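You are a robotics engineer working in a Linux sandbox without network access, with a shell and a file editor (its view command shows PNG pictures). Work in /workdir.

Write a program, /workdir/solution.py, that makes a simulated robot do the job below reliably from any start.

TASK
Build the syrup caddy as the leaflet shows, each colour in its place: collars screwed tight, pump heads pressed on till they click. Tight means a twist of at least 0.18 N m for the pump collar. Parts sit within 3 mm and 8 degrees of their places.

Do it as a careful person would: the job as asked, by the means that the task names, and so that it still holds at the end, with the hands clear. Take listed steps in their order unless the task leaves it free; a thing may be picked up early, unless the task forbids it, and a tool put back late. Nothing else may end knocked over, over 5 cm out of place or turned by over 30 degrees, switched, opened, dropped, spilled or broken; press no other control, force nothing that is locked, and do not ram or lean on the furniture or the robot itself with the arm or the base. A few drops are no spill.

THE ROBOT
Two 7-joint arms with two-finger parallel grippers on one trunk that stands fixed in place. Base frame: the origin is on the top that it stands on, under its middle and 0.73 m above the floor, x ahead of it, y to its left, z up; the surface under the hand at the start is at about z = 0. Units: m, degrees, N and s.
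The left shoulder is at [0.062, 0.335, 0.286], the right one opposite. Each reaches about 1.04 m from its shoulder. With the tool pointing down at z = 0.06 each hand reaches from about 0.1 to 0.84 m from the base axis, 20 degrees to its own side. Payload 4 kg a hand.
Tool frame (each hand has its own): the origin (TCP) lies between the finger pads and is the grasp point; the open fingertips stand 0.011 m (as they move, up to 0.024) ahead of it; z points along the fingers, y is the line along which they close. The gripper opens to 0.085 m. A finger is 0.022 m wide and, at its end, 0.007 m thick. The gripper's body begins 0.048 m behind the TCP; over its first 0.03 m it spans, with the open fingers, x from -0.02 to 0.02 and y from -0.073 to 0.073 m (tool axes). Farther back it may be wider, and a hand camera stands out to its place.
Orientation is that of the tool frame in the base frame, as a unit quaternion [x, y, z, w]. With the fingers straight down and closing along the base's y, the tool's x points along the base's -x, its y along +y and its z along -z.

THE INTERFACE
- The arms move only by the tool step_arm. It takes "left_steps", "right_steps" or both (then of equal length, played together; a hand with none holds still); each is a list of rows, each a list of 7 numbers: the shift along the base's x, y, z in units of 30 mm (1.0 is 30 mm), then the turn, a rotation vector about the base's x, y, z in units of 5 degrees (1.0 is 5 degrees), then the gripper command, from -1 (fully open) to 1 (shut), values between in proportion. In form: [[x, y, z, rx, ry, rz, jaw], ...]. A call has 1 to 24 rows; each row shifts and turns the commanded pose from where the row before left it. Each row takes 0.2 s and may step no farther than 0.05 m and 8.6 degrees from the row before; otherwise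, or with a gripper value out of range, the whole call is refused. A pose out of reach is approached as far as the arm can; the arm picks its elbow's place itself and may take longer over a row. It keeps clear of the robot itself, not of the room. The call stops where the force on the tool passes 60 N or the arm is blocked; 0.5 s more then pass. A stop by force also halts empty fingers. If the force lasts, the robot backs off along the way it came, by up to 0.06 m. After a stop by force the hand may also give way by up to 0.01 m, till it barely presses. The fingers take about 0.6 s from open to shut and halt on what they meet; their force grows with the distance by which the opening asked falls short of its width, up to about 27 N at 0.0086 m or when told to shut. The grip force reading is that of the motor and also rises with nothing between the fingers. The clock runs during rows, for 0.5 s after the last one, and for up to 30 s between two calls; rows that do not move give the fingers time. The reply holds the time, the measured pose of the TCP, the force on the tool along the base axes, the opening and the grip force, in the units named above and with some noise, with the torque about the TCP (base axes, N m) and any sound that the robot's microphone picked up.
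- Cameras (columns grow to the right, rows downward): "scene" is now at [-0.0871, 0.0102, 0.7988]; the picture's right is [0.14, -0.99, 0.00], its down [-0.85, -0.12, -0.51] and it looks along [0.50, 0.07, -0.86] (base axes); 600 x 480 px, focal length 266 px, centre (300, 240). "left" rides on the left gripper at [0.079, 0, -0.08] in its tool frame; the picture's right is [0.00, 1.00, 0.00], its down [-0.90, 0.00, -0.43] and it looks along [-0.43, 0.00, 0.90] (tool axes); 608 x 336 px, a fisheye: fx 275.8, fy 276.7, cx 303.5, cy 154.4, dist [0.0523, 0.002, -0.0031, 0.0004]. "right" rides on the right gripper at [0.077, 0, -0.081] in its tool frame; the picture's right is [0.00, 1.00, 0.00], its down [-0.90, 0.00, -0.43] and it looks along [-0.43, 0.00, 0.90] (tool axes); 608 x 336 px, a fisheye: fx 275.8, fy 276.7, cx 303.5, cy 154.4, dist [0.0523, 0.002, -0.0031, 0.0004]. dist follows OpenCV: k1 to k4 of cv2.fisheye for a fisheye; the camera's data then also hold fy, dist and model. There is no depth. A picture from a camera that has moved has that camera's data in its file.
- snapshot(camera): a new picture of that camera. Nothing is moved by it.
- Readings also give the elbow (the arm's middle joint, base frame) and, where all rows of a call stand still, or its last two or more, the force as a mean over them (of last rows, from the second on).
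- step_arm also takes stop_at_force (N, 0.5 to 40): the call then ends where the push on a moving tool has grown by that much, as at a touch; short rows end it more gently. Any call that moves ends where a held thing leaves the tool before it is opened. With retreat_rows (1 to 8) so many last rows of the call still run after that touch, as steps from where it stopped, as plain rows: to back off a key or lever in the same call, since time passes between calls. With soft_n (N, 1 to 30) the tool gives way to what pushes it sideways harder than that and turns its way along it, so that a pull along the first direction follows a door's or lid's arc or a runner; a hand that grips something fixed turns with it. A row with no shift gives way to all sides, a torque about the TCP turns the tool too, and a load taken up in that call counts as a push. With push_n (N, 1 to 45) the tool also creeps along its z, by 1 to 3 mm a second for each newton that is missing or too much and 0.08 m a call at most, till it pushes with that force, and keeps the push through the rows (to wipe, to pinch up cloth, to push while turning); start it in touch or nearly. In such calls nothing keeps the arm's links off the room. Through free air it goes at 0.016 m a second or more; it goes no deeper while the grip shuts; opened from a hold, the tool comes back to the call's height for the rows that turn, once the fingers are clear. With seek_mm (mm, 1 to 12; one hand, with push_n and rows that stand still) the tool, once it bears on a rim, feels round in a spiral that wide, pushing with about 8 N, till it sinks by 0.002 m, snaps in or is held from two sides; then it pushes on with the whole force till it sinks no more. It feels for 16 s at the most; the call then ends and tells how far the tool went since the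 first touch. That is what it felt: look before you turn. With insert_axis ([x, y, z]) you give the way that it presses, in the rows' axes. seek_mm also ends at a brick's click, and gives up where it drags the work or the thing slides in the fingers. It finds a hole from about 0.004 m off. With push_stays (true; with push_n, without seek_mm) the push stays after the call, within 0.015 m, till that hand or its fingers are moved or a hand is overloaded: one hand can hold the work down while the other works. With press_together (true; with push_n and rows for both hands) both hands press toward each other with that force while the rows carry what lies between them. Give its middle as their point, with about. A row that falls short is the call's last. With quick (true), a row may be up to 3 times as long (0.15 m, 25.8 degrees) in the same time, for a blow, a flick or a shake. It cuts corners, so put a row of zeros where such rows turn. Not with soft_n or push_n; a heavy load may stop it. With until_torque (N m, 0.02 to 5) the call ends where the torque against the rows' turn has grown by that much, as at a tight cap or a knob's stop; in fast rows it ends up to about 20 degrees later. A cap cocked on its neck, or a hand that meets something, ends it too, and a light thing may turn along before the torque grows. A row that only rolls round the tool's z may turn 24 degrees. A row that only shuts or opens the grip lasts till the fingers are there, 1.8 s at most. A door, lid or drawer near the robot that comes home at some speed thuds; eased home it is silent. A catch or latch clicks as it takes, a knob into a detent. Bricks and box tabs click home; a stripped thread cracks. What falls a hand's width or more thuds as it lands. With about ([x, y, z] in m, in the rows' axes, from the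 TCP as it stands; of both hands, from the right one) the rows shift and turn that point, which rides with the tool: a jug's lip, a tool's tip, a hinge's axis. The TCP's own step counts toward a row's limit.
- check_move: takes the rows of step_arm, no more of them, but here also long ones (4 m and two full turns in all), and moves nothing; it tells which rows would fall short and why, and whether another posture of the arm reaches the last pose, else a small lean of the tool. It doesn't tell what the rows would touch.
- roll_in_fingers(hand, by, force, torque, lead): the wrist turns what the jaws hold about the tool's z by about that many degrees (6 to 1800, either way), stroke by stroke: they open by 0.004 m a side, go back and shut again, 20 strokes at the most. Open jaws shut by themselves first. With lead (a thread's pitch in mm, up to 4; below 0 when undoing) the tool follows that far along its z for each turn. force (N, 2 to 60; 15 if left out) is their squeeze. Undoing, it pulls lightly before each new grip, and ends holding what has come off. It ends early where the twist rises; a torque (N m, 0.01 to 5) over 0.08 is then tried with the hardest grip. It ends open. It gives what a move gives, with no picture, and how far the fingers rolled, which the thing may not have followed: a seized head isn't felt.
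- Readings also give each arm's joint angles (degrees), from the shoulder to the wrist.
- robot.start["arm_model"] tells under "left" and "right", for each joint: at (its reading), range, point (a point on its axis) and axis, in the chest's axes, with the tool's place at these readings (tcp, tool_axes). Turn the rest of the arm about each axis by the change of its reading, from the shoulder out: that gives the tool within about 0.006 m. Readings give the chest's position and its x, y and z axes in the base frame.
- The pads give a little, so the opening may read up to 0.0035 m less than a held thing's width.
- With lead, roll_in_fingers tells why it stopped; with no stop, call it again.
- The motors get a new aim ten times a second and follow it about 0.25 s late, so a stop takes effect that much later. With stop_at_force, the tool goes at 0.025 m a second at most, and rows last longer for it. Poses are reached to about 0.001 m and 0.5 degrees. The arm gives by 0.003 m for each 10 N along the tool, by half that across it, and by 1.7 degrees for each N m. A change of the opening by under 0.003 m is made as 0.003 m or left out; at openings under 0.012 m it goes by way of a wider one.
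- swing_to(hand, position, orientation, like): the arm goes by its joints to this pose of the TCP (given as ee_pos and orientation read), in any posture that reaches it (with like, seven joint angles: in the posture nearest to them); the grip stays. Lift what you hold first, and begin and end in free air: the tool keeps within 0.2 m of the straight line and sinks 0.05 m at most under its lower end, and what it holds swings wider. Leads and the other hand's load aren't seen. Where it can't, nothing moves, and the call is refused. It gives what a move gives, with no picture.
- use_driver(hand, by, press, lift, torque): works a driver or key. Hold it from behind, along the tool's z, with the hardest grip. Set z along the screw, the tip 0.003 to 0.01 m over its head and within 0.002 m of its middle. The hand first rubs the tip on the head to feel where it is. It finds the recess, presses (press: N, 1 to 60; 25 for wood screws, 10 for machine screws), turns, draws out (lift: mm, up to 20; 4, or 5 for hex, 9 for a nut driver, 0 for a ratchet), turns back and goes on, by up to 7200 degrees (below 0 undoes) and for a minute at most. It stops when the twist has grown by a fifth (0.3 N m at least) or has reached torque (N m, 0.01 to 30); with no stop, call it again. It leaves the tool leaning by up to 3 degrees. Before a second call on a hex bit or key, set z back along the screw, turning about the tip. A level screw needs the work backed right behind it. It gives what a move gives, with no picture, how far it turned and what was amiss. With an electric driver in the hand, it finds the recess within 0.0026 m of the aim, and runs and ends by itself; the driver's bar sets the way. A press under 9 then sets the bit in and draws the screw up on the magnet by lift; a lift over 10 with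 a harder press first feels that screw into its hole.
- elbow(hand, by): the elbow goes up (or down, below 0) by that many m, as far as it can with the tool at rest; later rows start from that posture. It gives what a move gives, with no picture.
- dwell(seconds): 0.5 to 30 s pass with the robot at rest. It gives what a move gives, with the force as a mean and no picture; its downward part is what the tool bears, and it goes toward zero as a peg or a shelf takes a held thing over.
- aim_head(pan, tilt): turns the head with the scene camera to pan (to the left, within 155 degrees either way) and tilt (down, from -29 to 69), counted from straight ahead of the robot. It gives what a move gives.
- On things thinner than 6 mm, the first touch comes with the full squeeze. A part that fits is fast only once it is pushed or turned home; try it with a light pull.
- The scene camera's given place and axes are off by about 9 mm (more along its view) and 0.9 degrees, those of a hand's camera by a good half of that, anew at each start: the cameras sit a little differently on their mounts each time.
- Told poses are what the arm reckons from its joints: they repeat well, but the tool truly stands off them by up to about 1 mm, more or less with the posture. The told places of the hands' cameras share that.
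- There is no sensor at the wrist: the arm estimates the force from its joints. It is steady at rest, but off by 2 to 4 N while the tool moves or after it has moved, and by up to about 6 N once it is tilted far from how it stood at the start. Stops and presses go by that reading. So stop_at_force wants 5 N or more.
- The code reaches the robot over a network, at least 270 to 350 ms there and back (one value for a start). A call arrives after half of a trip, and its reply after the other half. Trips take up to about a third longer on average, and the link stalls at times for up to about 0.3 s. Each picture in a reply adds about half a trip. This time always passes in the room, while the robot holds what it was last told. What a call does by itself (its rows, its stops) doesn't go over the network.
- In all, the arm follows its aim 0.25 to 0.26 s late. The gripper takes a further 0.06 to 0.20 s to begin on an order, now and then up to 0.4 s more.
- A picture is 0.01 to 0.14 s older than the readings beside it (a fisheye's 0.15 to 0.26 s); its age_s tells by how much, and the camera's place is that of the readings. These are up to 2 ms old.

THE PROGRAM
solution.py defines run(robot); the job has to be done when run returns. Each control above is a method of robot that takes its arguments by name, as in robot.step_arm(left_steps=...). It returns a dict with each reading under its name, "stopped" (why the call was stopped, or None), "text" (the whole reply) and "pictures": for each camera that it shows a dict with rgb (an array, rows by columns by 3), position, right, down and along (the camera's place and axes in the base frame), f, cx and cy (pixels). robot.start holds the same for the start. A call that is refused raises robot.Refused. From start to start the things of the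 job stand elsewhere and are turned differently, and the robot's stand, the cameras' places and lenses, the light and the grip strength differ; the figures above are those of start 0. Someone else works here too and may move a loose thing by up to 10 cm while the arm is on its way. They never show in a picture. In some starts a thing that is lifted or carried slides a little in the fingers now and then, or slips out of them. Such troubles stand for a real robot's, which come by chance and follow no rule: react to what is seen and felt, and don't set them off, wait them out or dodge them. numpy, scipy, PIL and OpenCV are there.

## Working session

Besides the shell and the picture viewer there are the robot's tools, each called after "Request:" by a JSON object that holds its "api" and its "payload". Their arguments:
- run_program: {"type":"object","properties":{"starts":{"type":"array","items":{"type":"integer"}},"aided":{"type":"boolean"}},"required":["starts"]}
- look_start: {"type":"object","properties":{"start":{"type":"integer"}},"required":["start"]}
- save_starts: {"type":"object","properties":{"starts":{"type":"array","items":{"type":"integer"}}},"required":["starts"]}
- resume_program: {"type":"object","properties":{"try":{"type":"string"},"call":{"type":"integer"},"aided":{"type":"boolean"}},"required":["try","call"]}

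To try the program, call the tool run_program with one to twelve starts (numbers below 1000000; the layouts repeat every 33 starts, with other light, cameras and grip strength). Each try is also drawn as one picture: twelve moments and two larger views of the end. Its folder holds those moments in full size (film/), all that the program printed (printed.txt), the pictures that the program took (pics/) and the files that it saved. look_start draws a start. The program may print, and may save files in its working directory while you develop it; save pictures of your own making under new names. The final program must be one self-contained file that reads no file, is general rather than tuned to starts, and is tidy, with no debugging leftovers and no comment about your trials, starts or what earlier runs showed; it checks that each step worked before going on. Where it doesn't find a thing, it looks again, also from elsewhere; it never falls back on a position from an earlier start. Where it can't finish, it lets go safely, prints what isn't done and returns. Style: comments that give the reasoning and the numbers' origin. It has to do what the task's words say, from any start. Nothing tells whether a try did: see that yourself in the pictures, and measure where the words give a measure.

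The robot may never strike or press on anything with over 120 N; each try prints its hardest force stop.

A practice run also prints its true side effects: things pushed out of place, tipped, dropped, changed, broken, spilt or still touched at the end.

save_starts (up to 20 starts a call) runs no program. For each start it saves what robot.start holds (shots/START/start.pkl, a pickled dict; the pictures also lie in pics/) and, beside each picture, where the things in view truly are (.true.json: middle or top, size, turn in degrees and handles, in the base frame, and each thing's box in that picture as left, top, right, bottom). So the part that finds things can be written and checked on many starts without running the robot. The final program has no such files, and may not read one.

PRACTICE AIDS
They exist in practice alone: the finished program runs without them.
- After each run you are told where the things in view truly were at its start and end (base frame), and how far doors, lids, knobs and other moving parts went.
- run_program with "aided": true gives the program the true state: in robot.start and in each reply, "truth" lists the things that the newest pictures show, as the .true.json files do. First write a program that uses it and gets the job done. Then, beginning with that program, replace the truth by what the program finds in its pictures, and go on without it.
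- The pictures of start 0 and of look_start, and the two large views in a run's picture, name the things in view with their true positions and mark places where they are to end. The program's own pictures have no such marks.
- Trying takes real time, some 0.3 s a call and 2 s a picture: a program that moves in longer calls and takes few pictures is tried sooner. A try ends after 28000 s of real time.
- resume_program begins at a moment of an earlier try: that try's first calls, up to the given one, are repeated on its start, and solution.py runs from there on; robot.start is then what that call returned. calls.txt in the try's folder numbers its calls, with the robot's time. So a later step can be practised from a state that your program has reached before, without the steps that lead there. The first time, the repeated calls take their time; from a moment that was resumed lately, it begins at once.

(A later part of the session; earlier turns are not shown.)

View /workdir/tmp/a.png

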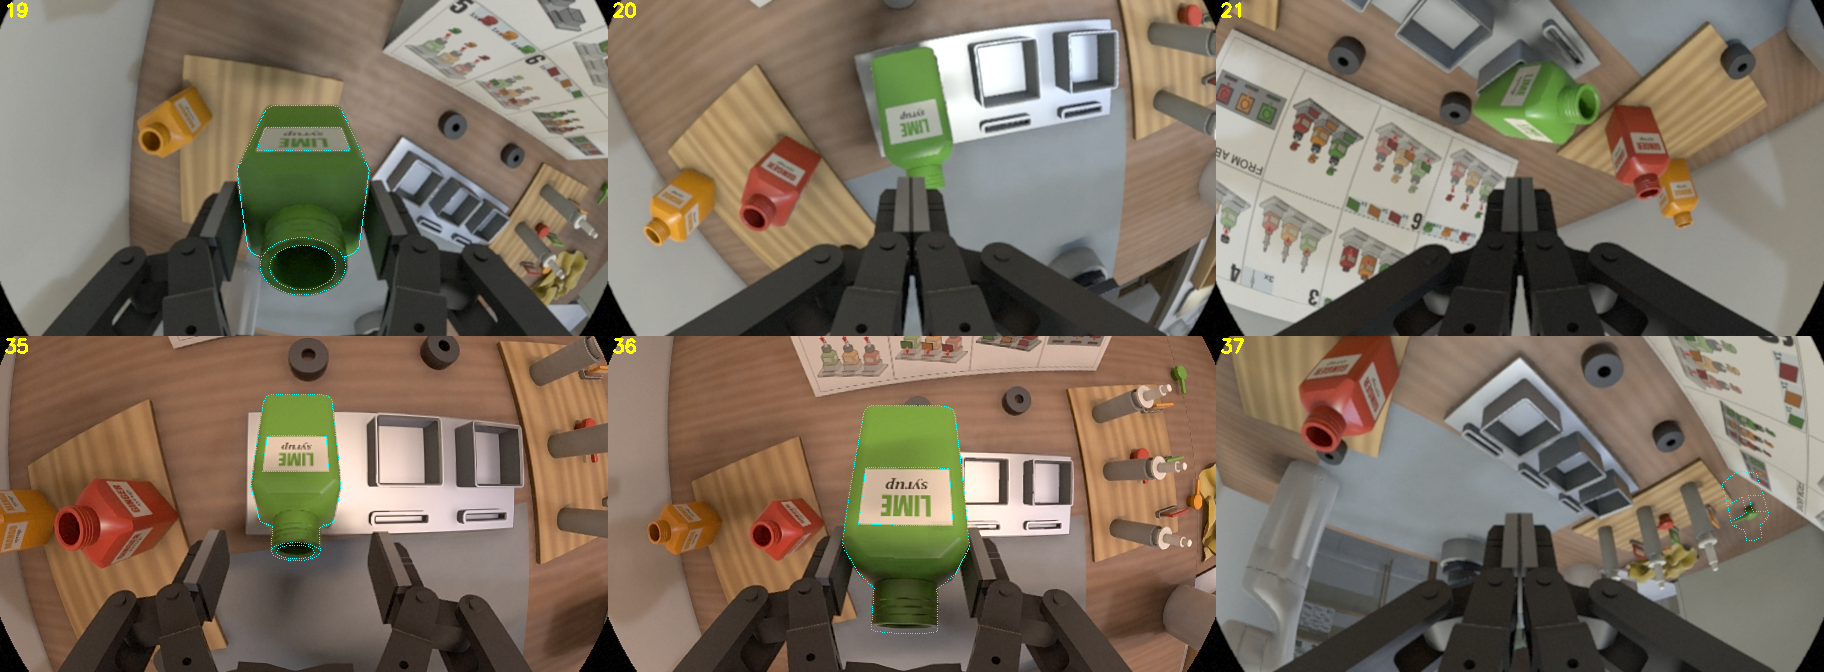

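```bash
cd /workdir; wc -l src/*.py; cat src/p0*.py src/p1*.py
```

```text
  120 src/p0_geometry.py
  107 src/p1_things.py
  135 src/p2_view.py
  180 src/p3_fit.py
  255 src/p4_world.py
  218 src/p5_arm.py
  223 src/p6_plan.py
  419 src/p7_job.py
 1657 total
"""Builds the syrup caddy in the leaflet's order: bottles, pumps, collars, heads, name plates.

The hand cameras survey the top and are calibrated on those same pictures. Each part is found by
fitting its outline to several pictures. One planner moves every part: it tries grasps with both arms
against a model of the room, and sets a part down or hands it over where no single grasp will do.
Lengths are in metres and angles in degrees unless a name or a comment says otherwise.
"""
import functools
import itertools
from dataclasses import dataclass, field

import cv2
import numpy as np
from scipy import ndimage
from scipy.optimize import least_squares
from scipy.spatial.transform import Rotation

MM = 0.001
UP = np.array([0.0, 0.0, 1.0])


class Trouble(Exception):
    """A step didn't work; the caller looks again and tries anew."""


# ---------------------------------------------------------------------------------------- geometry

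def shift(x=0.0, y=0.0, z=0.0):
    pose = np.eye(4)
    pose[:3, 3] = x, y, z
    return pose


def turn(axis, degrees):
    """The pose that turns about 'x', 'y', 'z' or a unit vector."""
    axis = np.eye(3)['xyz'.index(axis)] if isinstance(axis, str) else np.asarray(axis)
    pose = np.eye(4)
    pose[:3, :3] = Rotation.from_rotvec(axis * np.radians(degrees)).as_matrix()
    return pose


def inverse(pose):
    return np.linalg.inv(pose)


def carry(pose, points):
    """Points given in the pose's frame, in the outer frame. Many poses give many sets of points."""
    return points @ np.swapaxes(pose[..., :3, :3], -1, -2) + (pose[:3, 3] if pose.ndim == 2 else pose[:, None, :3, 3])


def moved(pose, by):
    """The pose (or poses) shifted along the outer frame's axes."""
    pose = pose.copy()
    pose[..., :3, 3] += by
    return pose


def norm(vectors):
    return np.sqrt(np.einsum('...i,...i', vectors, vectors))


def unit(vectors):
    return vectors / np.maximum(norm(vectors), 1e-12)[..., None]


def cross(a, b):
    """As np.cross, but several times quicker on small arrays."""
    return a[..., [1, 2, 0]] * b[..., [2, 0, 1]] - a[..., [2, 0, 1]] * b[..., [1, 2, 0]]


def angle_between(a, b):
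    return np.degrees(np.arccos(np.clip(np.sum(unit(a) * unit(b), -1), -1, 1)))


def tilt_of(pose):
    return angle_between(pose[..., :3, 2], UP)


def yaw_of(pose):
    return np.degrees(np.arctan2(pose[1, 0], pose[0, 0]))


def grid(*axes):
    return np.stack(np.meshgrid(*axes, indexing='ij'), -1)


def tool_pose(x, y, z, yaw=0.0, pitch=0.0):
    """Fingers down. At yaw 0 the camera is on the robot's side; pitch swings the fingertips away from it."""
    return shift(x, y, z) @ turn('z', yaw) @ turn('y', 180 - pitch)


class Prism:
    """An upright prism with rounded corners: a box, a cylinder or anything between. Given in mm.

    `top` is the (width, depth, corner radius) of the upper face where it differs from the lower one.
    """

    def __init__(self, z0, z1, width, depth=None, radius=None, x=0.0, y=0.0, top=None):
        section = (width, width, width / 2) if depth is None else (width, depth, radius or 0.0)
        rings = [self._ring(*face, z) for face, z in ((section, z0), (top or section, z1))]
        self.corners = (np.concatenate(rings) + (x, y, 0)) * MM
        width, depth, radius = np.mean([section, top or section], 0)
        self.middle = np.array([x, y, (z0 + z1) / 2]) * MM
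        self.half = np.array([width, depth, z1 - z0]) / 2 * MM
        self.radius = radius * MM

    @staticmethod
    def _ring(width, depth, radius, z):
        steps = 1 if radius == 0 else 4 if radius < 9 else 8
        angles = (np.arange(4 * steps) + 0.5) * np.pi / 2 / steps
        spokes = np.c_[np.cos(angles), np.sin(angles)]
        ring = np.sign(spokes) * (width / 2 - radius, depth / 2 - radius) + radius * spokes
        return np.c_[ring, np.full(len(ring), z)]

    def distance(self, points):
        """Signed distance of points in the prism's own frame; below zero inside."""
        beyond = np.abs(points - self.middle) - self.half
        a, b, up = beyond[..., 0] + self.radius, beyond[..., 1] + self.radius, beyond[..., 2]
        side = np.hypot(np.maximum(a, 0), np.maximum(b, 0)) + np.minimum(np.maximum(a, b), 0) - self.radius
        return np.hypot(np.maximum(side, 0), np.maximum(up, 0)) + np.minimum(np.maximum(side, up), 0)


# ------------------------------------------------------------------------------------------ things
# All sizes were measured in the hand cameras' pictures and with the fingers. A part's frame has its
# origin under the middle of its foot and z up, as it stands in the finished caddy.

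COLOURS = ('lime', 'mango', 'ginger')
PITCH = 88                      # mm from socket to socket
SOCKET_Y, SLOT_Y = 16, -40      # mm from the caddy's middle; x runs to the right as seen from the slots
BOARD = 9 * MM                  # the boards' thickness

SHAPES = {
    'bottle': [Prism(0, 76, 50, 50, 7), Prism(76, 88, 50, 50, 7, top=(27, 27, 13.5)), Prism(88, 106, 27)],
    'pump': [Prism(0, 59, 6), Prism(59, 69, 6, top=(20, 20, 10)), Prism(69, 96, 20), Prism(96, 99, 28),
             Prism(99, 129, 12), Prism(129, 138, 8)],
    'collar': [Prism(0, 21, 36)],
    'head': [Prism(0, 12, 22), Prism(12, 23, 27.5), Prism(15, 22, 30, 8, x=25)],
    'plate': [Prism(0, 36, 46, 4)],
    'caddy': [Prism(0, 12, 270, 110)]
             + [Prism(12, 45, 56.5, 56.5, 2, x=k * PITCH, y=SOCKET_Y) for k in (-1, 0, 1)]
             + [Prism(12, 22, 52.5, 10.5, 2, x=k * PITCH, y=SLOT_Y) for k in (-1, 0, 1)],
    'tube': [Prism(0, 95, 25)],
    'stand': [Prism(0, 10, 54, 12)],
}

# Edges that show within a thing's outline, such as mouths and labels: flat prisms, each with the way that it faces.
RIMS = {
    'bottle': [(Prism(106, 106, 27), UP), (Prism(106, 106, 21), UP)]
              + [(Prism(42, 69.5, 36 * abs(y), 36 * abs(x), x=25 * x, y=25 * y), (x, y, 0)) for x, y in ((1, 0), (0, 1), (-1, 0), (0, -1))],
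    'pump': [(Prism(99, 99, 28), UP)],
    'collar': [(Prism(21, 21, 36), UP), (Prism(21, 21, 14), UP), (Prism(0, 0, 36), -UP), (Prism(0, 0, 30), -UP)],
    'head': [(Prism(0, 0, 22), -UP), (Prism(0, 0, 9), -UP)],
    'caddy': [(Prism(12, 12, 270, 110), UP)]
             + [(Prism(45, 45, 54, 54, x=k * PITCH, y=SOCKET_Y), UP) for k in (-1, 0, 1)]
             + [(Prism(22, 22, 50, 8, x=k * PITCH, y=SLOT_Y), UP) for k in (-1, 0, 1)],
}

HOLDERS = {'pump': 'tube', 'plate': 'stand'}    # what these parts stand in at the start

# Each part's foot in the finished caddy, in mm over the top. A collar first rests 9 mm higher, on its thread.
SEATS = {'bottle': 13, 'pump': 23, 'collar': 106, 'head': 151, 'plate': 13}


def seat_of(kind, place):
    """A part's pose in the caddy's frame at the left (0), middle or right place. Spouts point over the slots."""
    spot = shift((place - 1) * PITCH * MM, (SLOT_Y if kind == 'plate' else SOCKET_Y) * MM, SEATS[kind] * MM)
    return spot @ turn('z', -90 if kind == 'head' else 0)


@dataclass(eq=False)
class Thing:
    kind: str
    colour: str = ''
    pose: np.ndarray = None
    shape: list = field(default=None, repr=False)
    seat: np.ndarray = None     # its place, as a pose in the caddy's frame
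    built: bool = False
    sure: bool = False          # whether its pose can be relied on
    since: int = 0              # the number of the first picture that shows it where it is now

    def __post_init__(self):
        self.shape = self.shape or SHAPES[self.kind]
        self.corners = np.concatenate([prism.corners for prism in self.shape])
        self.middle = np.array([0, 0, self.corners[:, 2].max() / 2])
        self.reach = norm(self.corners - self.middle).max()

    def __str__(self):
        return f'{self.colour} {self.kind}'

    @property
    def centre(self):
        return carry(self.pose, self.middle)

    def placed(self, pose):
        """A stand-in for this thing at another pose."""
        return Thing(self.kind, self.colour, pose, self.shape)

    def distance(self, points):
        local = carry(inverse(self.pose), points)
        return np.min([prism.distance(local) for prism in self.shape], 0)


PAD_BALLS, FINGER_BALLS = 30, 78    # so many of the hand's balls, counted from the first, are its pads and its fingers


def hand_balls(opening):
    """Balls (x, y, z, radius in the tool frame) that fill the hand.

    Each finger is a parallel linkage of 57.5 mm, so its pad moves ahead by 13 mm as it shuts.
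    """
    face = opening / 2 / MM
    joint = -77.5 + np.sqrt(57.5 ** 2 - (face - 5.7) ** 2)
    knuckle = np.array([55.5 + 6.6 * face / 42.5, -64 - 24 * face / 42.5])

    def link(start, end, count, across, radius):
        return [(x, side * y, z, radius) for y, z in np.linspace(start, end, count) for x in across for side in (1, -1)]

    balls = link((face + 3.75, joint + 10), (face + 3.75, joint + 41.5), 5, (-8, 0, 8), 3.9)
    balls += link((face + 9, joint + 15), (face + 24, joint - 5), 3, (-7, 7), 7)
    balls += link((face + 25.5, joint - 14), knuckle, 3, (-8, 8), 7.5)
    balls += link((face + 7.5, joint), (18, -70), 4, (-13, 0, 13), 7)
    balls += link((10, -80), (46, -85), 3, (0,), 21)
    balls += [(0, 0, z, 40) for z in (-115, -145)]                                 # the gripper's housing
    balls += [(81, 0, -95, 20), (55, 0, -112, 18)]                                 # camera and bracket
    balls += link((11, -100), (11, -112), 2, (-43,), 18)                           # a box opposite the camera
    balls += link((0, -154), (26, -154), 2, (52,), 28)                             # the wrist's camera housing
    return np.array(balls) * MM
```

```bash
cd /workdir; cat src/p7*.py
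```

```text
# ----------------------------------------------------------------------------------------- the job

# The left hand's survey poses (x, y, z, yaw, pitch); the right hand takes their mirror images. They cover its
# half of the top from several sides, and most of them show the leaflet, whose print the calibration feeds on.
SURVEY = [(0.42, 0.06, 0.24, -10, 22), (0.40, 0.10, 0.27, 0, 0), (0.33, 0.03, 0.23, -15, -12),
          (0.42, 0.29, 0.30, 10, 0), (0.45, 0.00, 0.26, 55, 10), (0.33, 0.22, 0.29, 95, 0),
          (0.36, 0.30, 0.29, 170, 0), (0.30, 0.08, 0.27, -170, 0), (0.42, 0.20, 0.27, -65, 5)]

# How far each kind goes into or over its counterpart (mm), and how far above that it stops for a picture:
# high enough for the camera to see past it.
DEPTH = {'bottle': 32, 'pump': 96, 'collar': 46, 'head': 10, 'plate': 9}
HOVER = {'bottle': 15, 'pump': 15, 'collar': 35, 'head': 35, 'plate': 20}
THREAD = 9 * MM         # three turns of 3 mm
TIGHT = 0.26            # N m: the 0.18 that is asked for and a margin for the wrist's estimate
IN_HAND = (3, 0.5, 4, 1.5, 10, 8)   # slack along the tool's axes: the pads leave a part free only in their own plane
LOOSE = (3, 1.5, 4, 4, 8, 6)        # but they hold a bottle on its round shoulder, where it can also rock


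def nearest_alike(kind, pose, former):
    """Of the poses that the part's symmetry makes alike, the one nearest to a former pose."""
    between = pose[:3, :3].T @ former[:3, :3]
    angle = np.degrees(np.arctan2(between[1, 0] - between[0, 1], between[0, 0] + between[1, 1]))
    step = 360 / SYMMETRY[kind] if SYMMETRY[kind] < 24 else 0.01
    return pose @ turn('z', step * round(angle / step))


def apart(a, b):
    """The distance and the angle between two poses."""
    return norm(a[:3, 3] - b[:3, 3]), np.degrees(Rotation.from_matrix(a[:3, :3].T @ b[:3, :3]).magnitude())


class Job:
    def __init__(self, robot):
        self.world, readings = World(), dict(robot.start)
        self.arms = left, right = [Arm(name, robot, readings, self.world) for name in ('left', 'right')]
        left.other, right.other = right, left
        self.planner = Planner(self.world, self.arms)
        self.parts = []
        # The robot's own fixed parts: the two shoulder columns and the scene camera's pole between them.
        self.world.things += [rod(arm.chain.shoulder * (1, 1, 0), arm.chain.shoulder, 100) for arm in self.arms]
        self.world.things.append(rod(np.zeros(3), np.array([-0.06, 0, 0.9]), 100))

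    # ------------------------------------------------------------------------------------ finding

    def survey(self, arm):
        arm.other.rest()
        arm.rise()
        views = []
        for x, y, z, yaw, pitch in SURVEY:
            arm.travel(arm.raised(tool_pose(x, y * arm.side, z, yaw * arm.side, pitch)))
            views.append(self.look(arm))
        return views

    def learn_room(self):
        world = self.world
        world.read_leaflet(np.concatenate([calibrate(self.survey(arm)) for arm in self.arms]))
        world.map_room()
        world.caddy = Thing('caddy', 'metal')
        self.parts = [Thing(kind, {'pump': 'white', 'collar': 'black'}.get(kind, colour), seat=seat_of(kind, place))
                      for kind in SEATS for place, colour in enumerate(world.order)]
        # The big things come first, so that it is known what they hide.
        for thing in [world.caddy] + sorted(self.parts, key=lambda part: ('bottle', 'pump', 'head', 'plate', 'collar').index(part.kind)):
            thing.sure = self.recognise(thing) > 0.45
            if thing.pose is not None and thing.kind in HOLDERS and tilt_of(thing.pose) < 10:
                world.things.append(Thing(HOLDERS[thing.kind], 'grey', thing.pose))
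        self.find_missing()

    def recognise(self, thing):
        """Gives the thing the pose that best fits the pictures since it last moved; returns how well it fits."""
        world = self.world
        if thing in world.things:
            world.things.remove(thing)
        views = world.views[thing.since:]
        found = [world.find_caddy(thing, views) if thing is world.caddy else world.find_part(thing, views)]
        if thing.pose is not None and thing is not world.caddy:
            found.append(world.best_fit(thing, [thing.pose], views, FREE))
        pose, share = max(found, key=lambda one: one[1])
        if pose is not None:
            self.place(thing, pose)
            world.things.append(thing)
        return share

    def place(self, thing, pose):
        """Notes a new pose. What is built into the caddy goes with it."""
        if thing is self.world.caddy and thing.pose is not None:
            for part in self.parts:
                if part.built:
                    part.pose = pose @ inverse(thing.pose) @ part.pose
        thing.pose = pose

    def lose(self, thing):
        thing.sure, thing.since = False, len(self.world.views)

    def look(self, arm):
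        """Takes a picture, and notes loose parts that are no longer where it should show them."""
        view = arm.look()
        for part in self.parts:
            if part.sure and not part.built and part.kind != 'pump' and all(part is not any_arm.held for any_arm in self.arms):
                probes = carry(part.pose, 0.5 * part.middle + 0.5 * part.corners)
                pixels = view.project(probes)
                shown = (view.read(view.clear, pixels) > 0) & ~self.world.screens(part).hide(probes, view.eye)
                if norm(part.centre - view.eye) < 0.35 and shown.mean() > 0.7 and view.read(view.mask(part.colour), pixels[shown]).mean() < 15:
                    part.sure, part.since = False, view.number
        return view

    def look_at(self, spot):
        """Three pictures of a spot from as different sides as can be reached."""
        world = self.world
        for arm in sorted(self.arms, key=lambda arm: (arm.held is not None) - arm.side * spot[1]):
            tools = np.array([tool_pose(0, 0, 0, yaw, pitch) for yaw in range(0, 360, 20) for pitch in (-20, 0, 15, 30)])
            # This ray, in the tool's frame, passes well above the fingertips in the picture.
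            eye, ray = np.array([0.079, 0, -0.08]), tools[:, :3, :3] @ np.array([-0.25, 0, 0.97])
            tools = moved(tools, spot - 0.22 * ray - carry(tools, eye[None])[:, 0])
            tools = moved(tools, ray * ((arm.raised(tools) - tools)[:, 2, 3] / ray[:, 2])[:, None])
            joints, room = arm.chain.solve(tools)
            balls = np.concatenate([arm.chain.balls(joints)[1], carry_balls(tools, arm.load())], 1)
            obstacles = [thing for thing in world.things if thing is not arm.held] + arm.other.parked
            screens = Screens([thing for thing in world.things if thing.distance(spot) > 0.02])
            eyes = carry(tools, eye[None])[:, 0]
            worth = np.array([-9.0 if screens.hide(spot[None], one)[0] else -2 * norm(one - spot) for one in eyes])
            worth[(room < 5) | (world.clearance(balls, obstacles) < 0.02)] = -9
            if np.sum(worth > -9) < 3:
                continue
            arm.other.rest()
            arm.rise()
            earlier = [spot - view.eye for view in world.views[-3:] if norm(spot - view.eye) < 0.35] or [-UP]
            for _ in range(3):
                novelty = np.min([angle_between(ray, one) for one in earlier], 0).clip(None, 50) / 40
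                best = np.argmax(worth + novelty - 0.1 * np.abs(joints - arm.joints).max(1))
                arm.travel(tools[best])
                self.look(arm)
                earlier.append(ray[best])
                worth[best] = -9
            return

    def find(self, thing):
        """Looks for a thing where it is thought to be, then all over the top, and last wherever it seems to be."""
        share = 0.0
        for surveyor in [None, None, *sorted(self.arms, key=lambda arm: -arm.side * (0 if thing.pose is None else thing.pose[1, 3])), None]:
            if surveyor:
                self.survey(surveyor)
                self.recognise(thing)
            if thing.pose is not None:
                spot = thing.centre * (1, 1, 0) + min(thing.centre[2], 0.04) * UP
                self.look_at(spot)
                share = self.recognise(thing)
                if share > (0.3 if thing.kind == 'plate' else 0.4) and norm((thing.centre - spot)[:2]) < 0.08:
                    break
        thing.sure = share > 0.3
        if not thing.sure:
            raise Trouble(f"the {thing} can't be found")

    def find_missing(self):
        for thing in [self.world.caddy] + self.parts:
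            if not thing.sure:
                self.find(thing)

    def confirm(self, part, view):
        """Refines a part's pose with a close picture. False if it isn't there."""
        world = self.world
        screens = world.screens(part)
        if part.kind in HOLDERS and tilt_of(part.pose) < 10:
            pose, share = fit(part, part.pose, [view], screens, (3, 3, 0.3, 0.5, 0.5, 4), (5, 3, 2, 2))
        else:
            seen, share = fit(part, part.pose, [view], screens, (5, 5, 1, 3, 3, 10))
            if share < 0.25 or norm(carry(seen, part.middle) - part.centre) > 10 * MM:
                return False
            views = world.views[part.since:]
            pose, _ = max(world.fit_at(part, part.centre, views), world.best_fit(part, [part.pose], views, (2, 2, 0.5, 1, 1, 3)),
                          key=lambda one: one[1])
            # The other pictures settle how it rests; this one shares the hand's own error and settles where.
            pose, share = fit(part, pose, [view], screens, (3, 3, 0.3, 1, 1, 5), (3, 3, 2, 2))
        if share > 0.25:
            part.pose = nearest_alike(part.kind, pose, part.pose)
        return share > 0.25

    def measure_held(self, arm):
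        """Takes a picture and finds from it how the part sits in the fingers, where it may have slid or swung."""
        part, view = arm.held, arm.look()
        slack = LOOSE if part.kind == 'bottle' else IN_HAND
        pose, share = search(part, part.pose, view, Screens([]), slack, arm.tool)
        if share < 0.45:
            pads = shift(z=0.01)
            starts = [moved(arm.tool @ pads @ turn('y', swung) @ inverse(pads) @ inverse(arm.grasp), -slid * UP)
                      for slid in (0, 0.008, 0.016) for swung in (-30, -15, 0, 15, 30)]
            other, better = max((search(part, start, view, Screens([]), slack, arm.tool, 2) for start in starts), key=lambda one: one[1])
            if better > share + 0.05:
                pose, share = other, better
        if share > 0.15:
            part.pose, arm.grasp = pose, inverse(pose) @ arm.tool
        view.cover(part)
        return view

    def measure_seat(self, part, view):
        """The pose that the part is to take, from a close picture of what it goes into or onto."""
        world, caddy = self.world, self.world.caddy
        screens = world.screens(caddy, part)
        pose, share = fit(caddy, caddy.pose, [view], screens, (3, 3, 0.3, 0.1, 0.1, 1.5), (5, 3, 2, 1.5, 1.5))
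        if share < 0.3 or norm((pose - caddy.pose)[:3, 3]) > 6 * MM:
            self.lose(caddy)
            raise Trouble("the caddy isn't where it was")
        self.place(caddy, pose)
        goal = caddy.pose @ part.seat
        if part.kind in ('pump', 'collar', 'head'):
            # A bottle has a millimetre of play in its socket, and a pump as much in the neck.
            below = self.part_at('bottle' if part.kind == 'pump' else 'pump', part)
            pose, share = fit(below, below.pose, [view], world.screens(below, part), (1.5, 1.5, 0.3, 0.7, 0.7, 1), (3, 3, 2, 2))
            if share > 0.25:
                below.pose = pose
            goal[:2, 3] = carry(below.pose, 2 * below.middle)[:2]
        return goal

    def part_at(self, kind, neighbour):
        """The part of that kind that belongs to the same bottle."""
        return next(part for part in self.parts if part.kind == kind and part.seat[0, 3] == neighbour.seat[0, 3])

    # ----------------------------------------------------------------------------------- handling

    def come_over(self, arm, tool):
        """Brings the hand down to a pose from above, feeling for anything that isn't expected there."""
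        arm.other.rest()
        if norm((tool - arm.tool)[:2, 3]) > 0.01 or apart(tool, arm.tool)[1] > 10:
            arm.rise()
            arm.travel(arm.raised(tool))
        arm.go(tool, within=3 * MM, step=0.006, stop_at_force=12)

    def pick(self, part):
        for _ in range(5):
            self.find_missing()
            arm, grasp, _, _ = self.planner.to_pick(part)
            planned = part.pose
            arm.grip(grasp.width + GAP)
            self.come_over(arm, planned @ grasp.pose @ shift(z=-BACK))
            view = self.look(arm)
            if not self.confirm(part, view):
                part.sure, part.since = False, view.number
                continue
            part.sure, tool = True, part.pose @ grasp.pose
            if apart(part.pose, planned)[1] > 12 or not all(other.sure for other in self.parts) \
                    or self.planner.rate(arm, part, tool[None], np.array([grasp.width]), 2 * MM)[0] == np.inf:
                continue
            self.planner.failed.append(tool)
            part.sure = False
            arm.go(tool @ shift(z=-BACK), within=MM)
            arm.go(tool, step=0.004, stop_at_force=8)
            self.take(arm, part, grasp)
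            self.planner.failed.pop()
            if part.kind in HOLDERS:
                for holder in self.world.things:
                    if holder.kind == HOLDERS[part.kind] and norm((holder.pose - tool @ inverse(grasp.pose))[:3, 3]) < 0.01:
                        holder.pose = tool @ inverse(grasp.pose)
            arm.go(arm.raised(arm.tool), within=10 * MM, step=0.02)
            self.measure_held(arm)
            return arm
        raise Trouble(f"the {part} doesn't keep still for a grasp")

    def take(self, arm, part, grasp):
        arm.grip(0)
        # The pads give by up to 3.5 mm, and a bottle is 4 mm narrower below its shoulder.
        if not -(8 if part.kind == 'bottle' else 4) * MM < arm.opening - grasp.width < 3 * MM:
            arm.grip(grasp.width + GAP)
            raise Trouble(f"the fingers didn't close on the {part} as they should")
        arm.held, arm.grasp, arm.width, part.sure = part, grasp.pose, arm.opening, True

    def let_go(self, arm):
        part, arm.held = arm.held, None
        arm.grip(max(arm.width, 6 * MM) + GAP)
        part.since = len(self.world.views)
        arm.go(arm.tool @ shift(z=-BACK), within=5 * MM, step=0.015)

    def lower(self, arm, pose, depth, force):
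        """Lowers the held part to a pose over its last `depth`; returns by how much it stays above it."""
        tool = pose @ arm.grasp
        arm.go(moved(tool, (depth + 4 * MM) * UP), within=0.3 * MM)
        arm.line(moved(tool, -3 * MM * UP), step=0.0025, stop_at_force=force)
        return arm.tool[2, 3] - tool[2, 3]

    def insert(self, arm, pose, building):
        """Puts the held part into or onto its counterpart. After a miss it looks again and aims a little aside."""
        part = arm.held
        depth = DEPTH[part.kind] * MM
        rest = THREAD * UP * (part.kind == 'collar')
        for aside in ((0, 0), (0, 0), (1, 0), (-1, 0), (0, 1), (0, -1)):
            self.come_over(arm, moved(pose @ arm.grasp, rest + (depth + HOVER[part.kind] * MM) * UP))
            view = self.measure_held(arm)
            if building:
                pose = nearest_alike(part.kind, self.measure_seat(part, view), pose)
            aim = moved(pose, rest + self.world.caddy.pose[:3, :2] @ aside * MM)
            if part.kind == 'head':
                if self.press_head(arm, aim):
                    return pose
            elif self.lower(arm, aim, depth, 15 if part.kind == 'bottle' else 8) < 3 * MM:
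                return moved(pose, rest)
            arm.go(moved(arm.tool, (depth + 5 * MM) * UP), within=20 * MM, step=0.01)
        raise Trouble(f"the {part} doesn't go in")

    def press_head(self, arm, pose):
        """A head snaps on at 12 to 20 N, under which the arm gives by 6 mm."""
        tool = pose @ arm.grasp
        if self.lower(arm, moved(pose, 5 * MM * UP), 5 * MM, 6) > 3 * MM:
            return False
        reply = arm.line(moved(tool, -9 * MM * UP), step=0.0015, stop_at_force=22)
        return 'snap' in str(reply.get('heard'))

    def tighten(self, arm, collar):
        """Rolls the collar down its thread till the wrist feels the twist."""
        pump = self.part_at('pump', collar)
        axis = shift(*carry(pump.pose, 1.5 * pump.middle)[:2], self.world.caddy.pose[2, 3] + SEATS['collar'] * MM + THREAD)
        tools = spins(axis, 24) @ grasps_of('collar')[0].pose
        joints, room = arm.chain.solve(tools)
        tool = tools[np.argmin(np.abs(joints[:, 6]) + 9 * (room < 5))]      # each stroke turns the wrist by 120 degrees
        arm.grip(36 * MM + GAP)
        self.come_over(arm, tool @ shift(z=-BACK))
        tool[:2, 3] = self.measure_seat(collar, self.look(arm))[:2, 3]
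        arm.go(tool @ shift(z=-BACK), within=MM)
        arm.go(tool, step=0.004, stop_at_force=8)
        rolled, tight = 0.0, False
        while rolled < 2200 and not tight:
            reply = arm.call('roll_in_fingers', hand=arm.name, by=1200, force=20, torque=TIGHT, lead=3)
            rolled, tight = rolled + max(reply['fingers rolled'], 100), 'torque' in (reply['stopped'] or '')
        arm.go(arm.tool @ shift(z=-BACK), within=5 * MM, step=0.015)
        collar.pose, collar.since = moved(axis, -THREAD * UP), len(self.world.views)
        if not tight:
            raise Trouble("the collar doesn't get tight")

    def set_down(self, arm, pose):
        part = arm.held
        if part.kind in HOLDERS:
            pose = self.insert(arm, pose, False)
        else:
            self.come_over(arm, moved(pose @ arm.grasp, 0.03 * UP))
            self.measure_held(arm)
            if self.lower(arm, pose, 4 * MM, 6) > 5 * MM:
                raise Trouble(f'something is in the way of the {part}')
        self.let_go(arm)
        part.pose = pose
        self.look(arm)

    def hand_over(self, giver, grasp):
        part, taker = giver.held, giver.other
        pose = self.planner.meeting(giver, grasp)
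        taker.rest()
        giver.rise()
        giver.travel(pose @ giver.grasp)
        self.measure_held(giver)
        tool = part.pose @ grasp.pose
        taker.grip(grasp.width + GAP)
        taker.travel(tool @ shift(z=-1.5 * BACK))
        try:
            taker.go(tool, step=0.004, stop_at_force=10)
            self.take(taker, part, grasp)
        except Trouble:
            taker.go(taker.tool @ shift(z=-1.5 * BACK), within=10 * MM)
            raise
        self.let_go(giver)
        giver.go(giver.tool @ shift(z=-0.5 * BACK), within=10 * MM)
        giver.rest()
        self.measure_held(taker)

    def sits_right(self, part, pose):
        """Whether a pose is the part's place: the task's 3 mm and 8 degrees."""
        goal = self.world.caddy.pose @ part.seat
        distance, angle = apart(nearest_alike(part.kind, pose, goal), goal)
        return distance < 3 * MM and angle < 8

    def build_in(self, part):
        """Takes the part and gets it to its place, if need be by way of a stage or of the other hand."""
        for _ in range(5):
            arm = next((arm for arm in self.arms if arm.held is part), None) or self.pick(part)
            self.find_missing()
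            way, target = self.planner.to_go_on(arm)
            if way == 'stage':
                self.set_down(arm, target)
            elif way == 'pass':
                self.hand_over(arm, target)
            else:
                pose = self.insert(arm, target, True)
                self.let_go(arm)
                part.pose, part.built = pose, True
                if part.kind == 'collar':
                    self.tighten(arm, part)
                view = self.look(arm)
                self.measure_seat(part, view)
                pose, share = fit(part, part.pose, [view], self.world.screens(part), (2, 2, 1, 2, 2, 6), (5, 3, 2, 2))
                if share > 0.25 and self.sits_right(part, pose):
                    part.pose = pose
                    return
                part.built = part.sure = False
                raise Trouble(f"the {part} doesn't seem to sit right")
        raise Trouble(f"the {part} doesn't get to its place")

    def build(self):
        self.learn_room()
        for part in self.parts:
            for _ in range(6):
                try:
                    if not part.built:
                        self.find_missing()
                        if not any(arm.held is part for arm in self.arms) and self.sits_right(part, part.pose):
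                            part.built = True
                        else:
                            self.build_in(part)
                except Trouble as trouble:
                    print(f'Trying again: {trouble}.')
            if not part.built:
                raise Trouble(f"the {part} couldn't be built in")


def run(robot):
    job = Job(robot)
    try:
        job.build()
        print('The caddy is built.')
    except Trouble as trouble:
        print(f'Stopped: {trouble}. Not done:', ', '.join(str(part) for part in job.parts if not part.built) or 'anything')
    for arm in job.arms:
        arm.rest()
```

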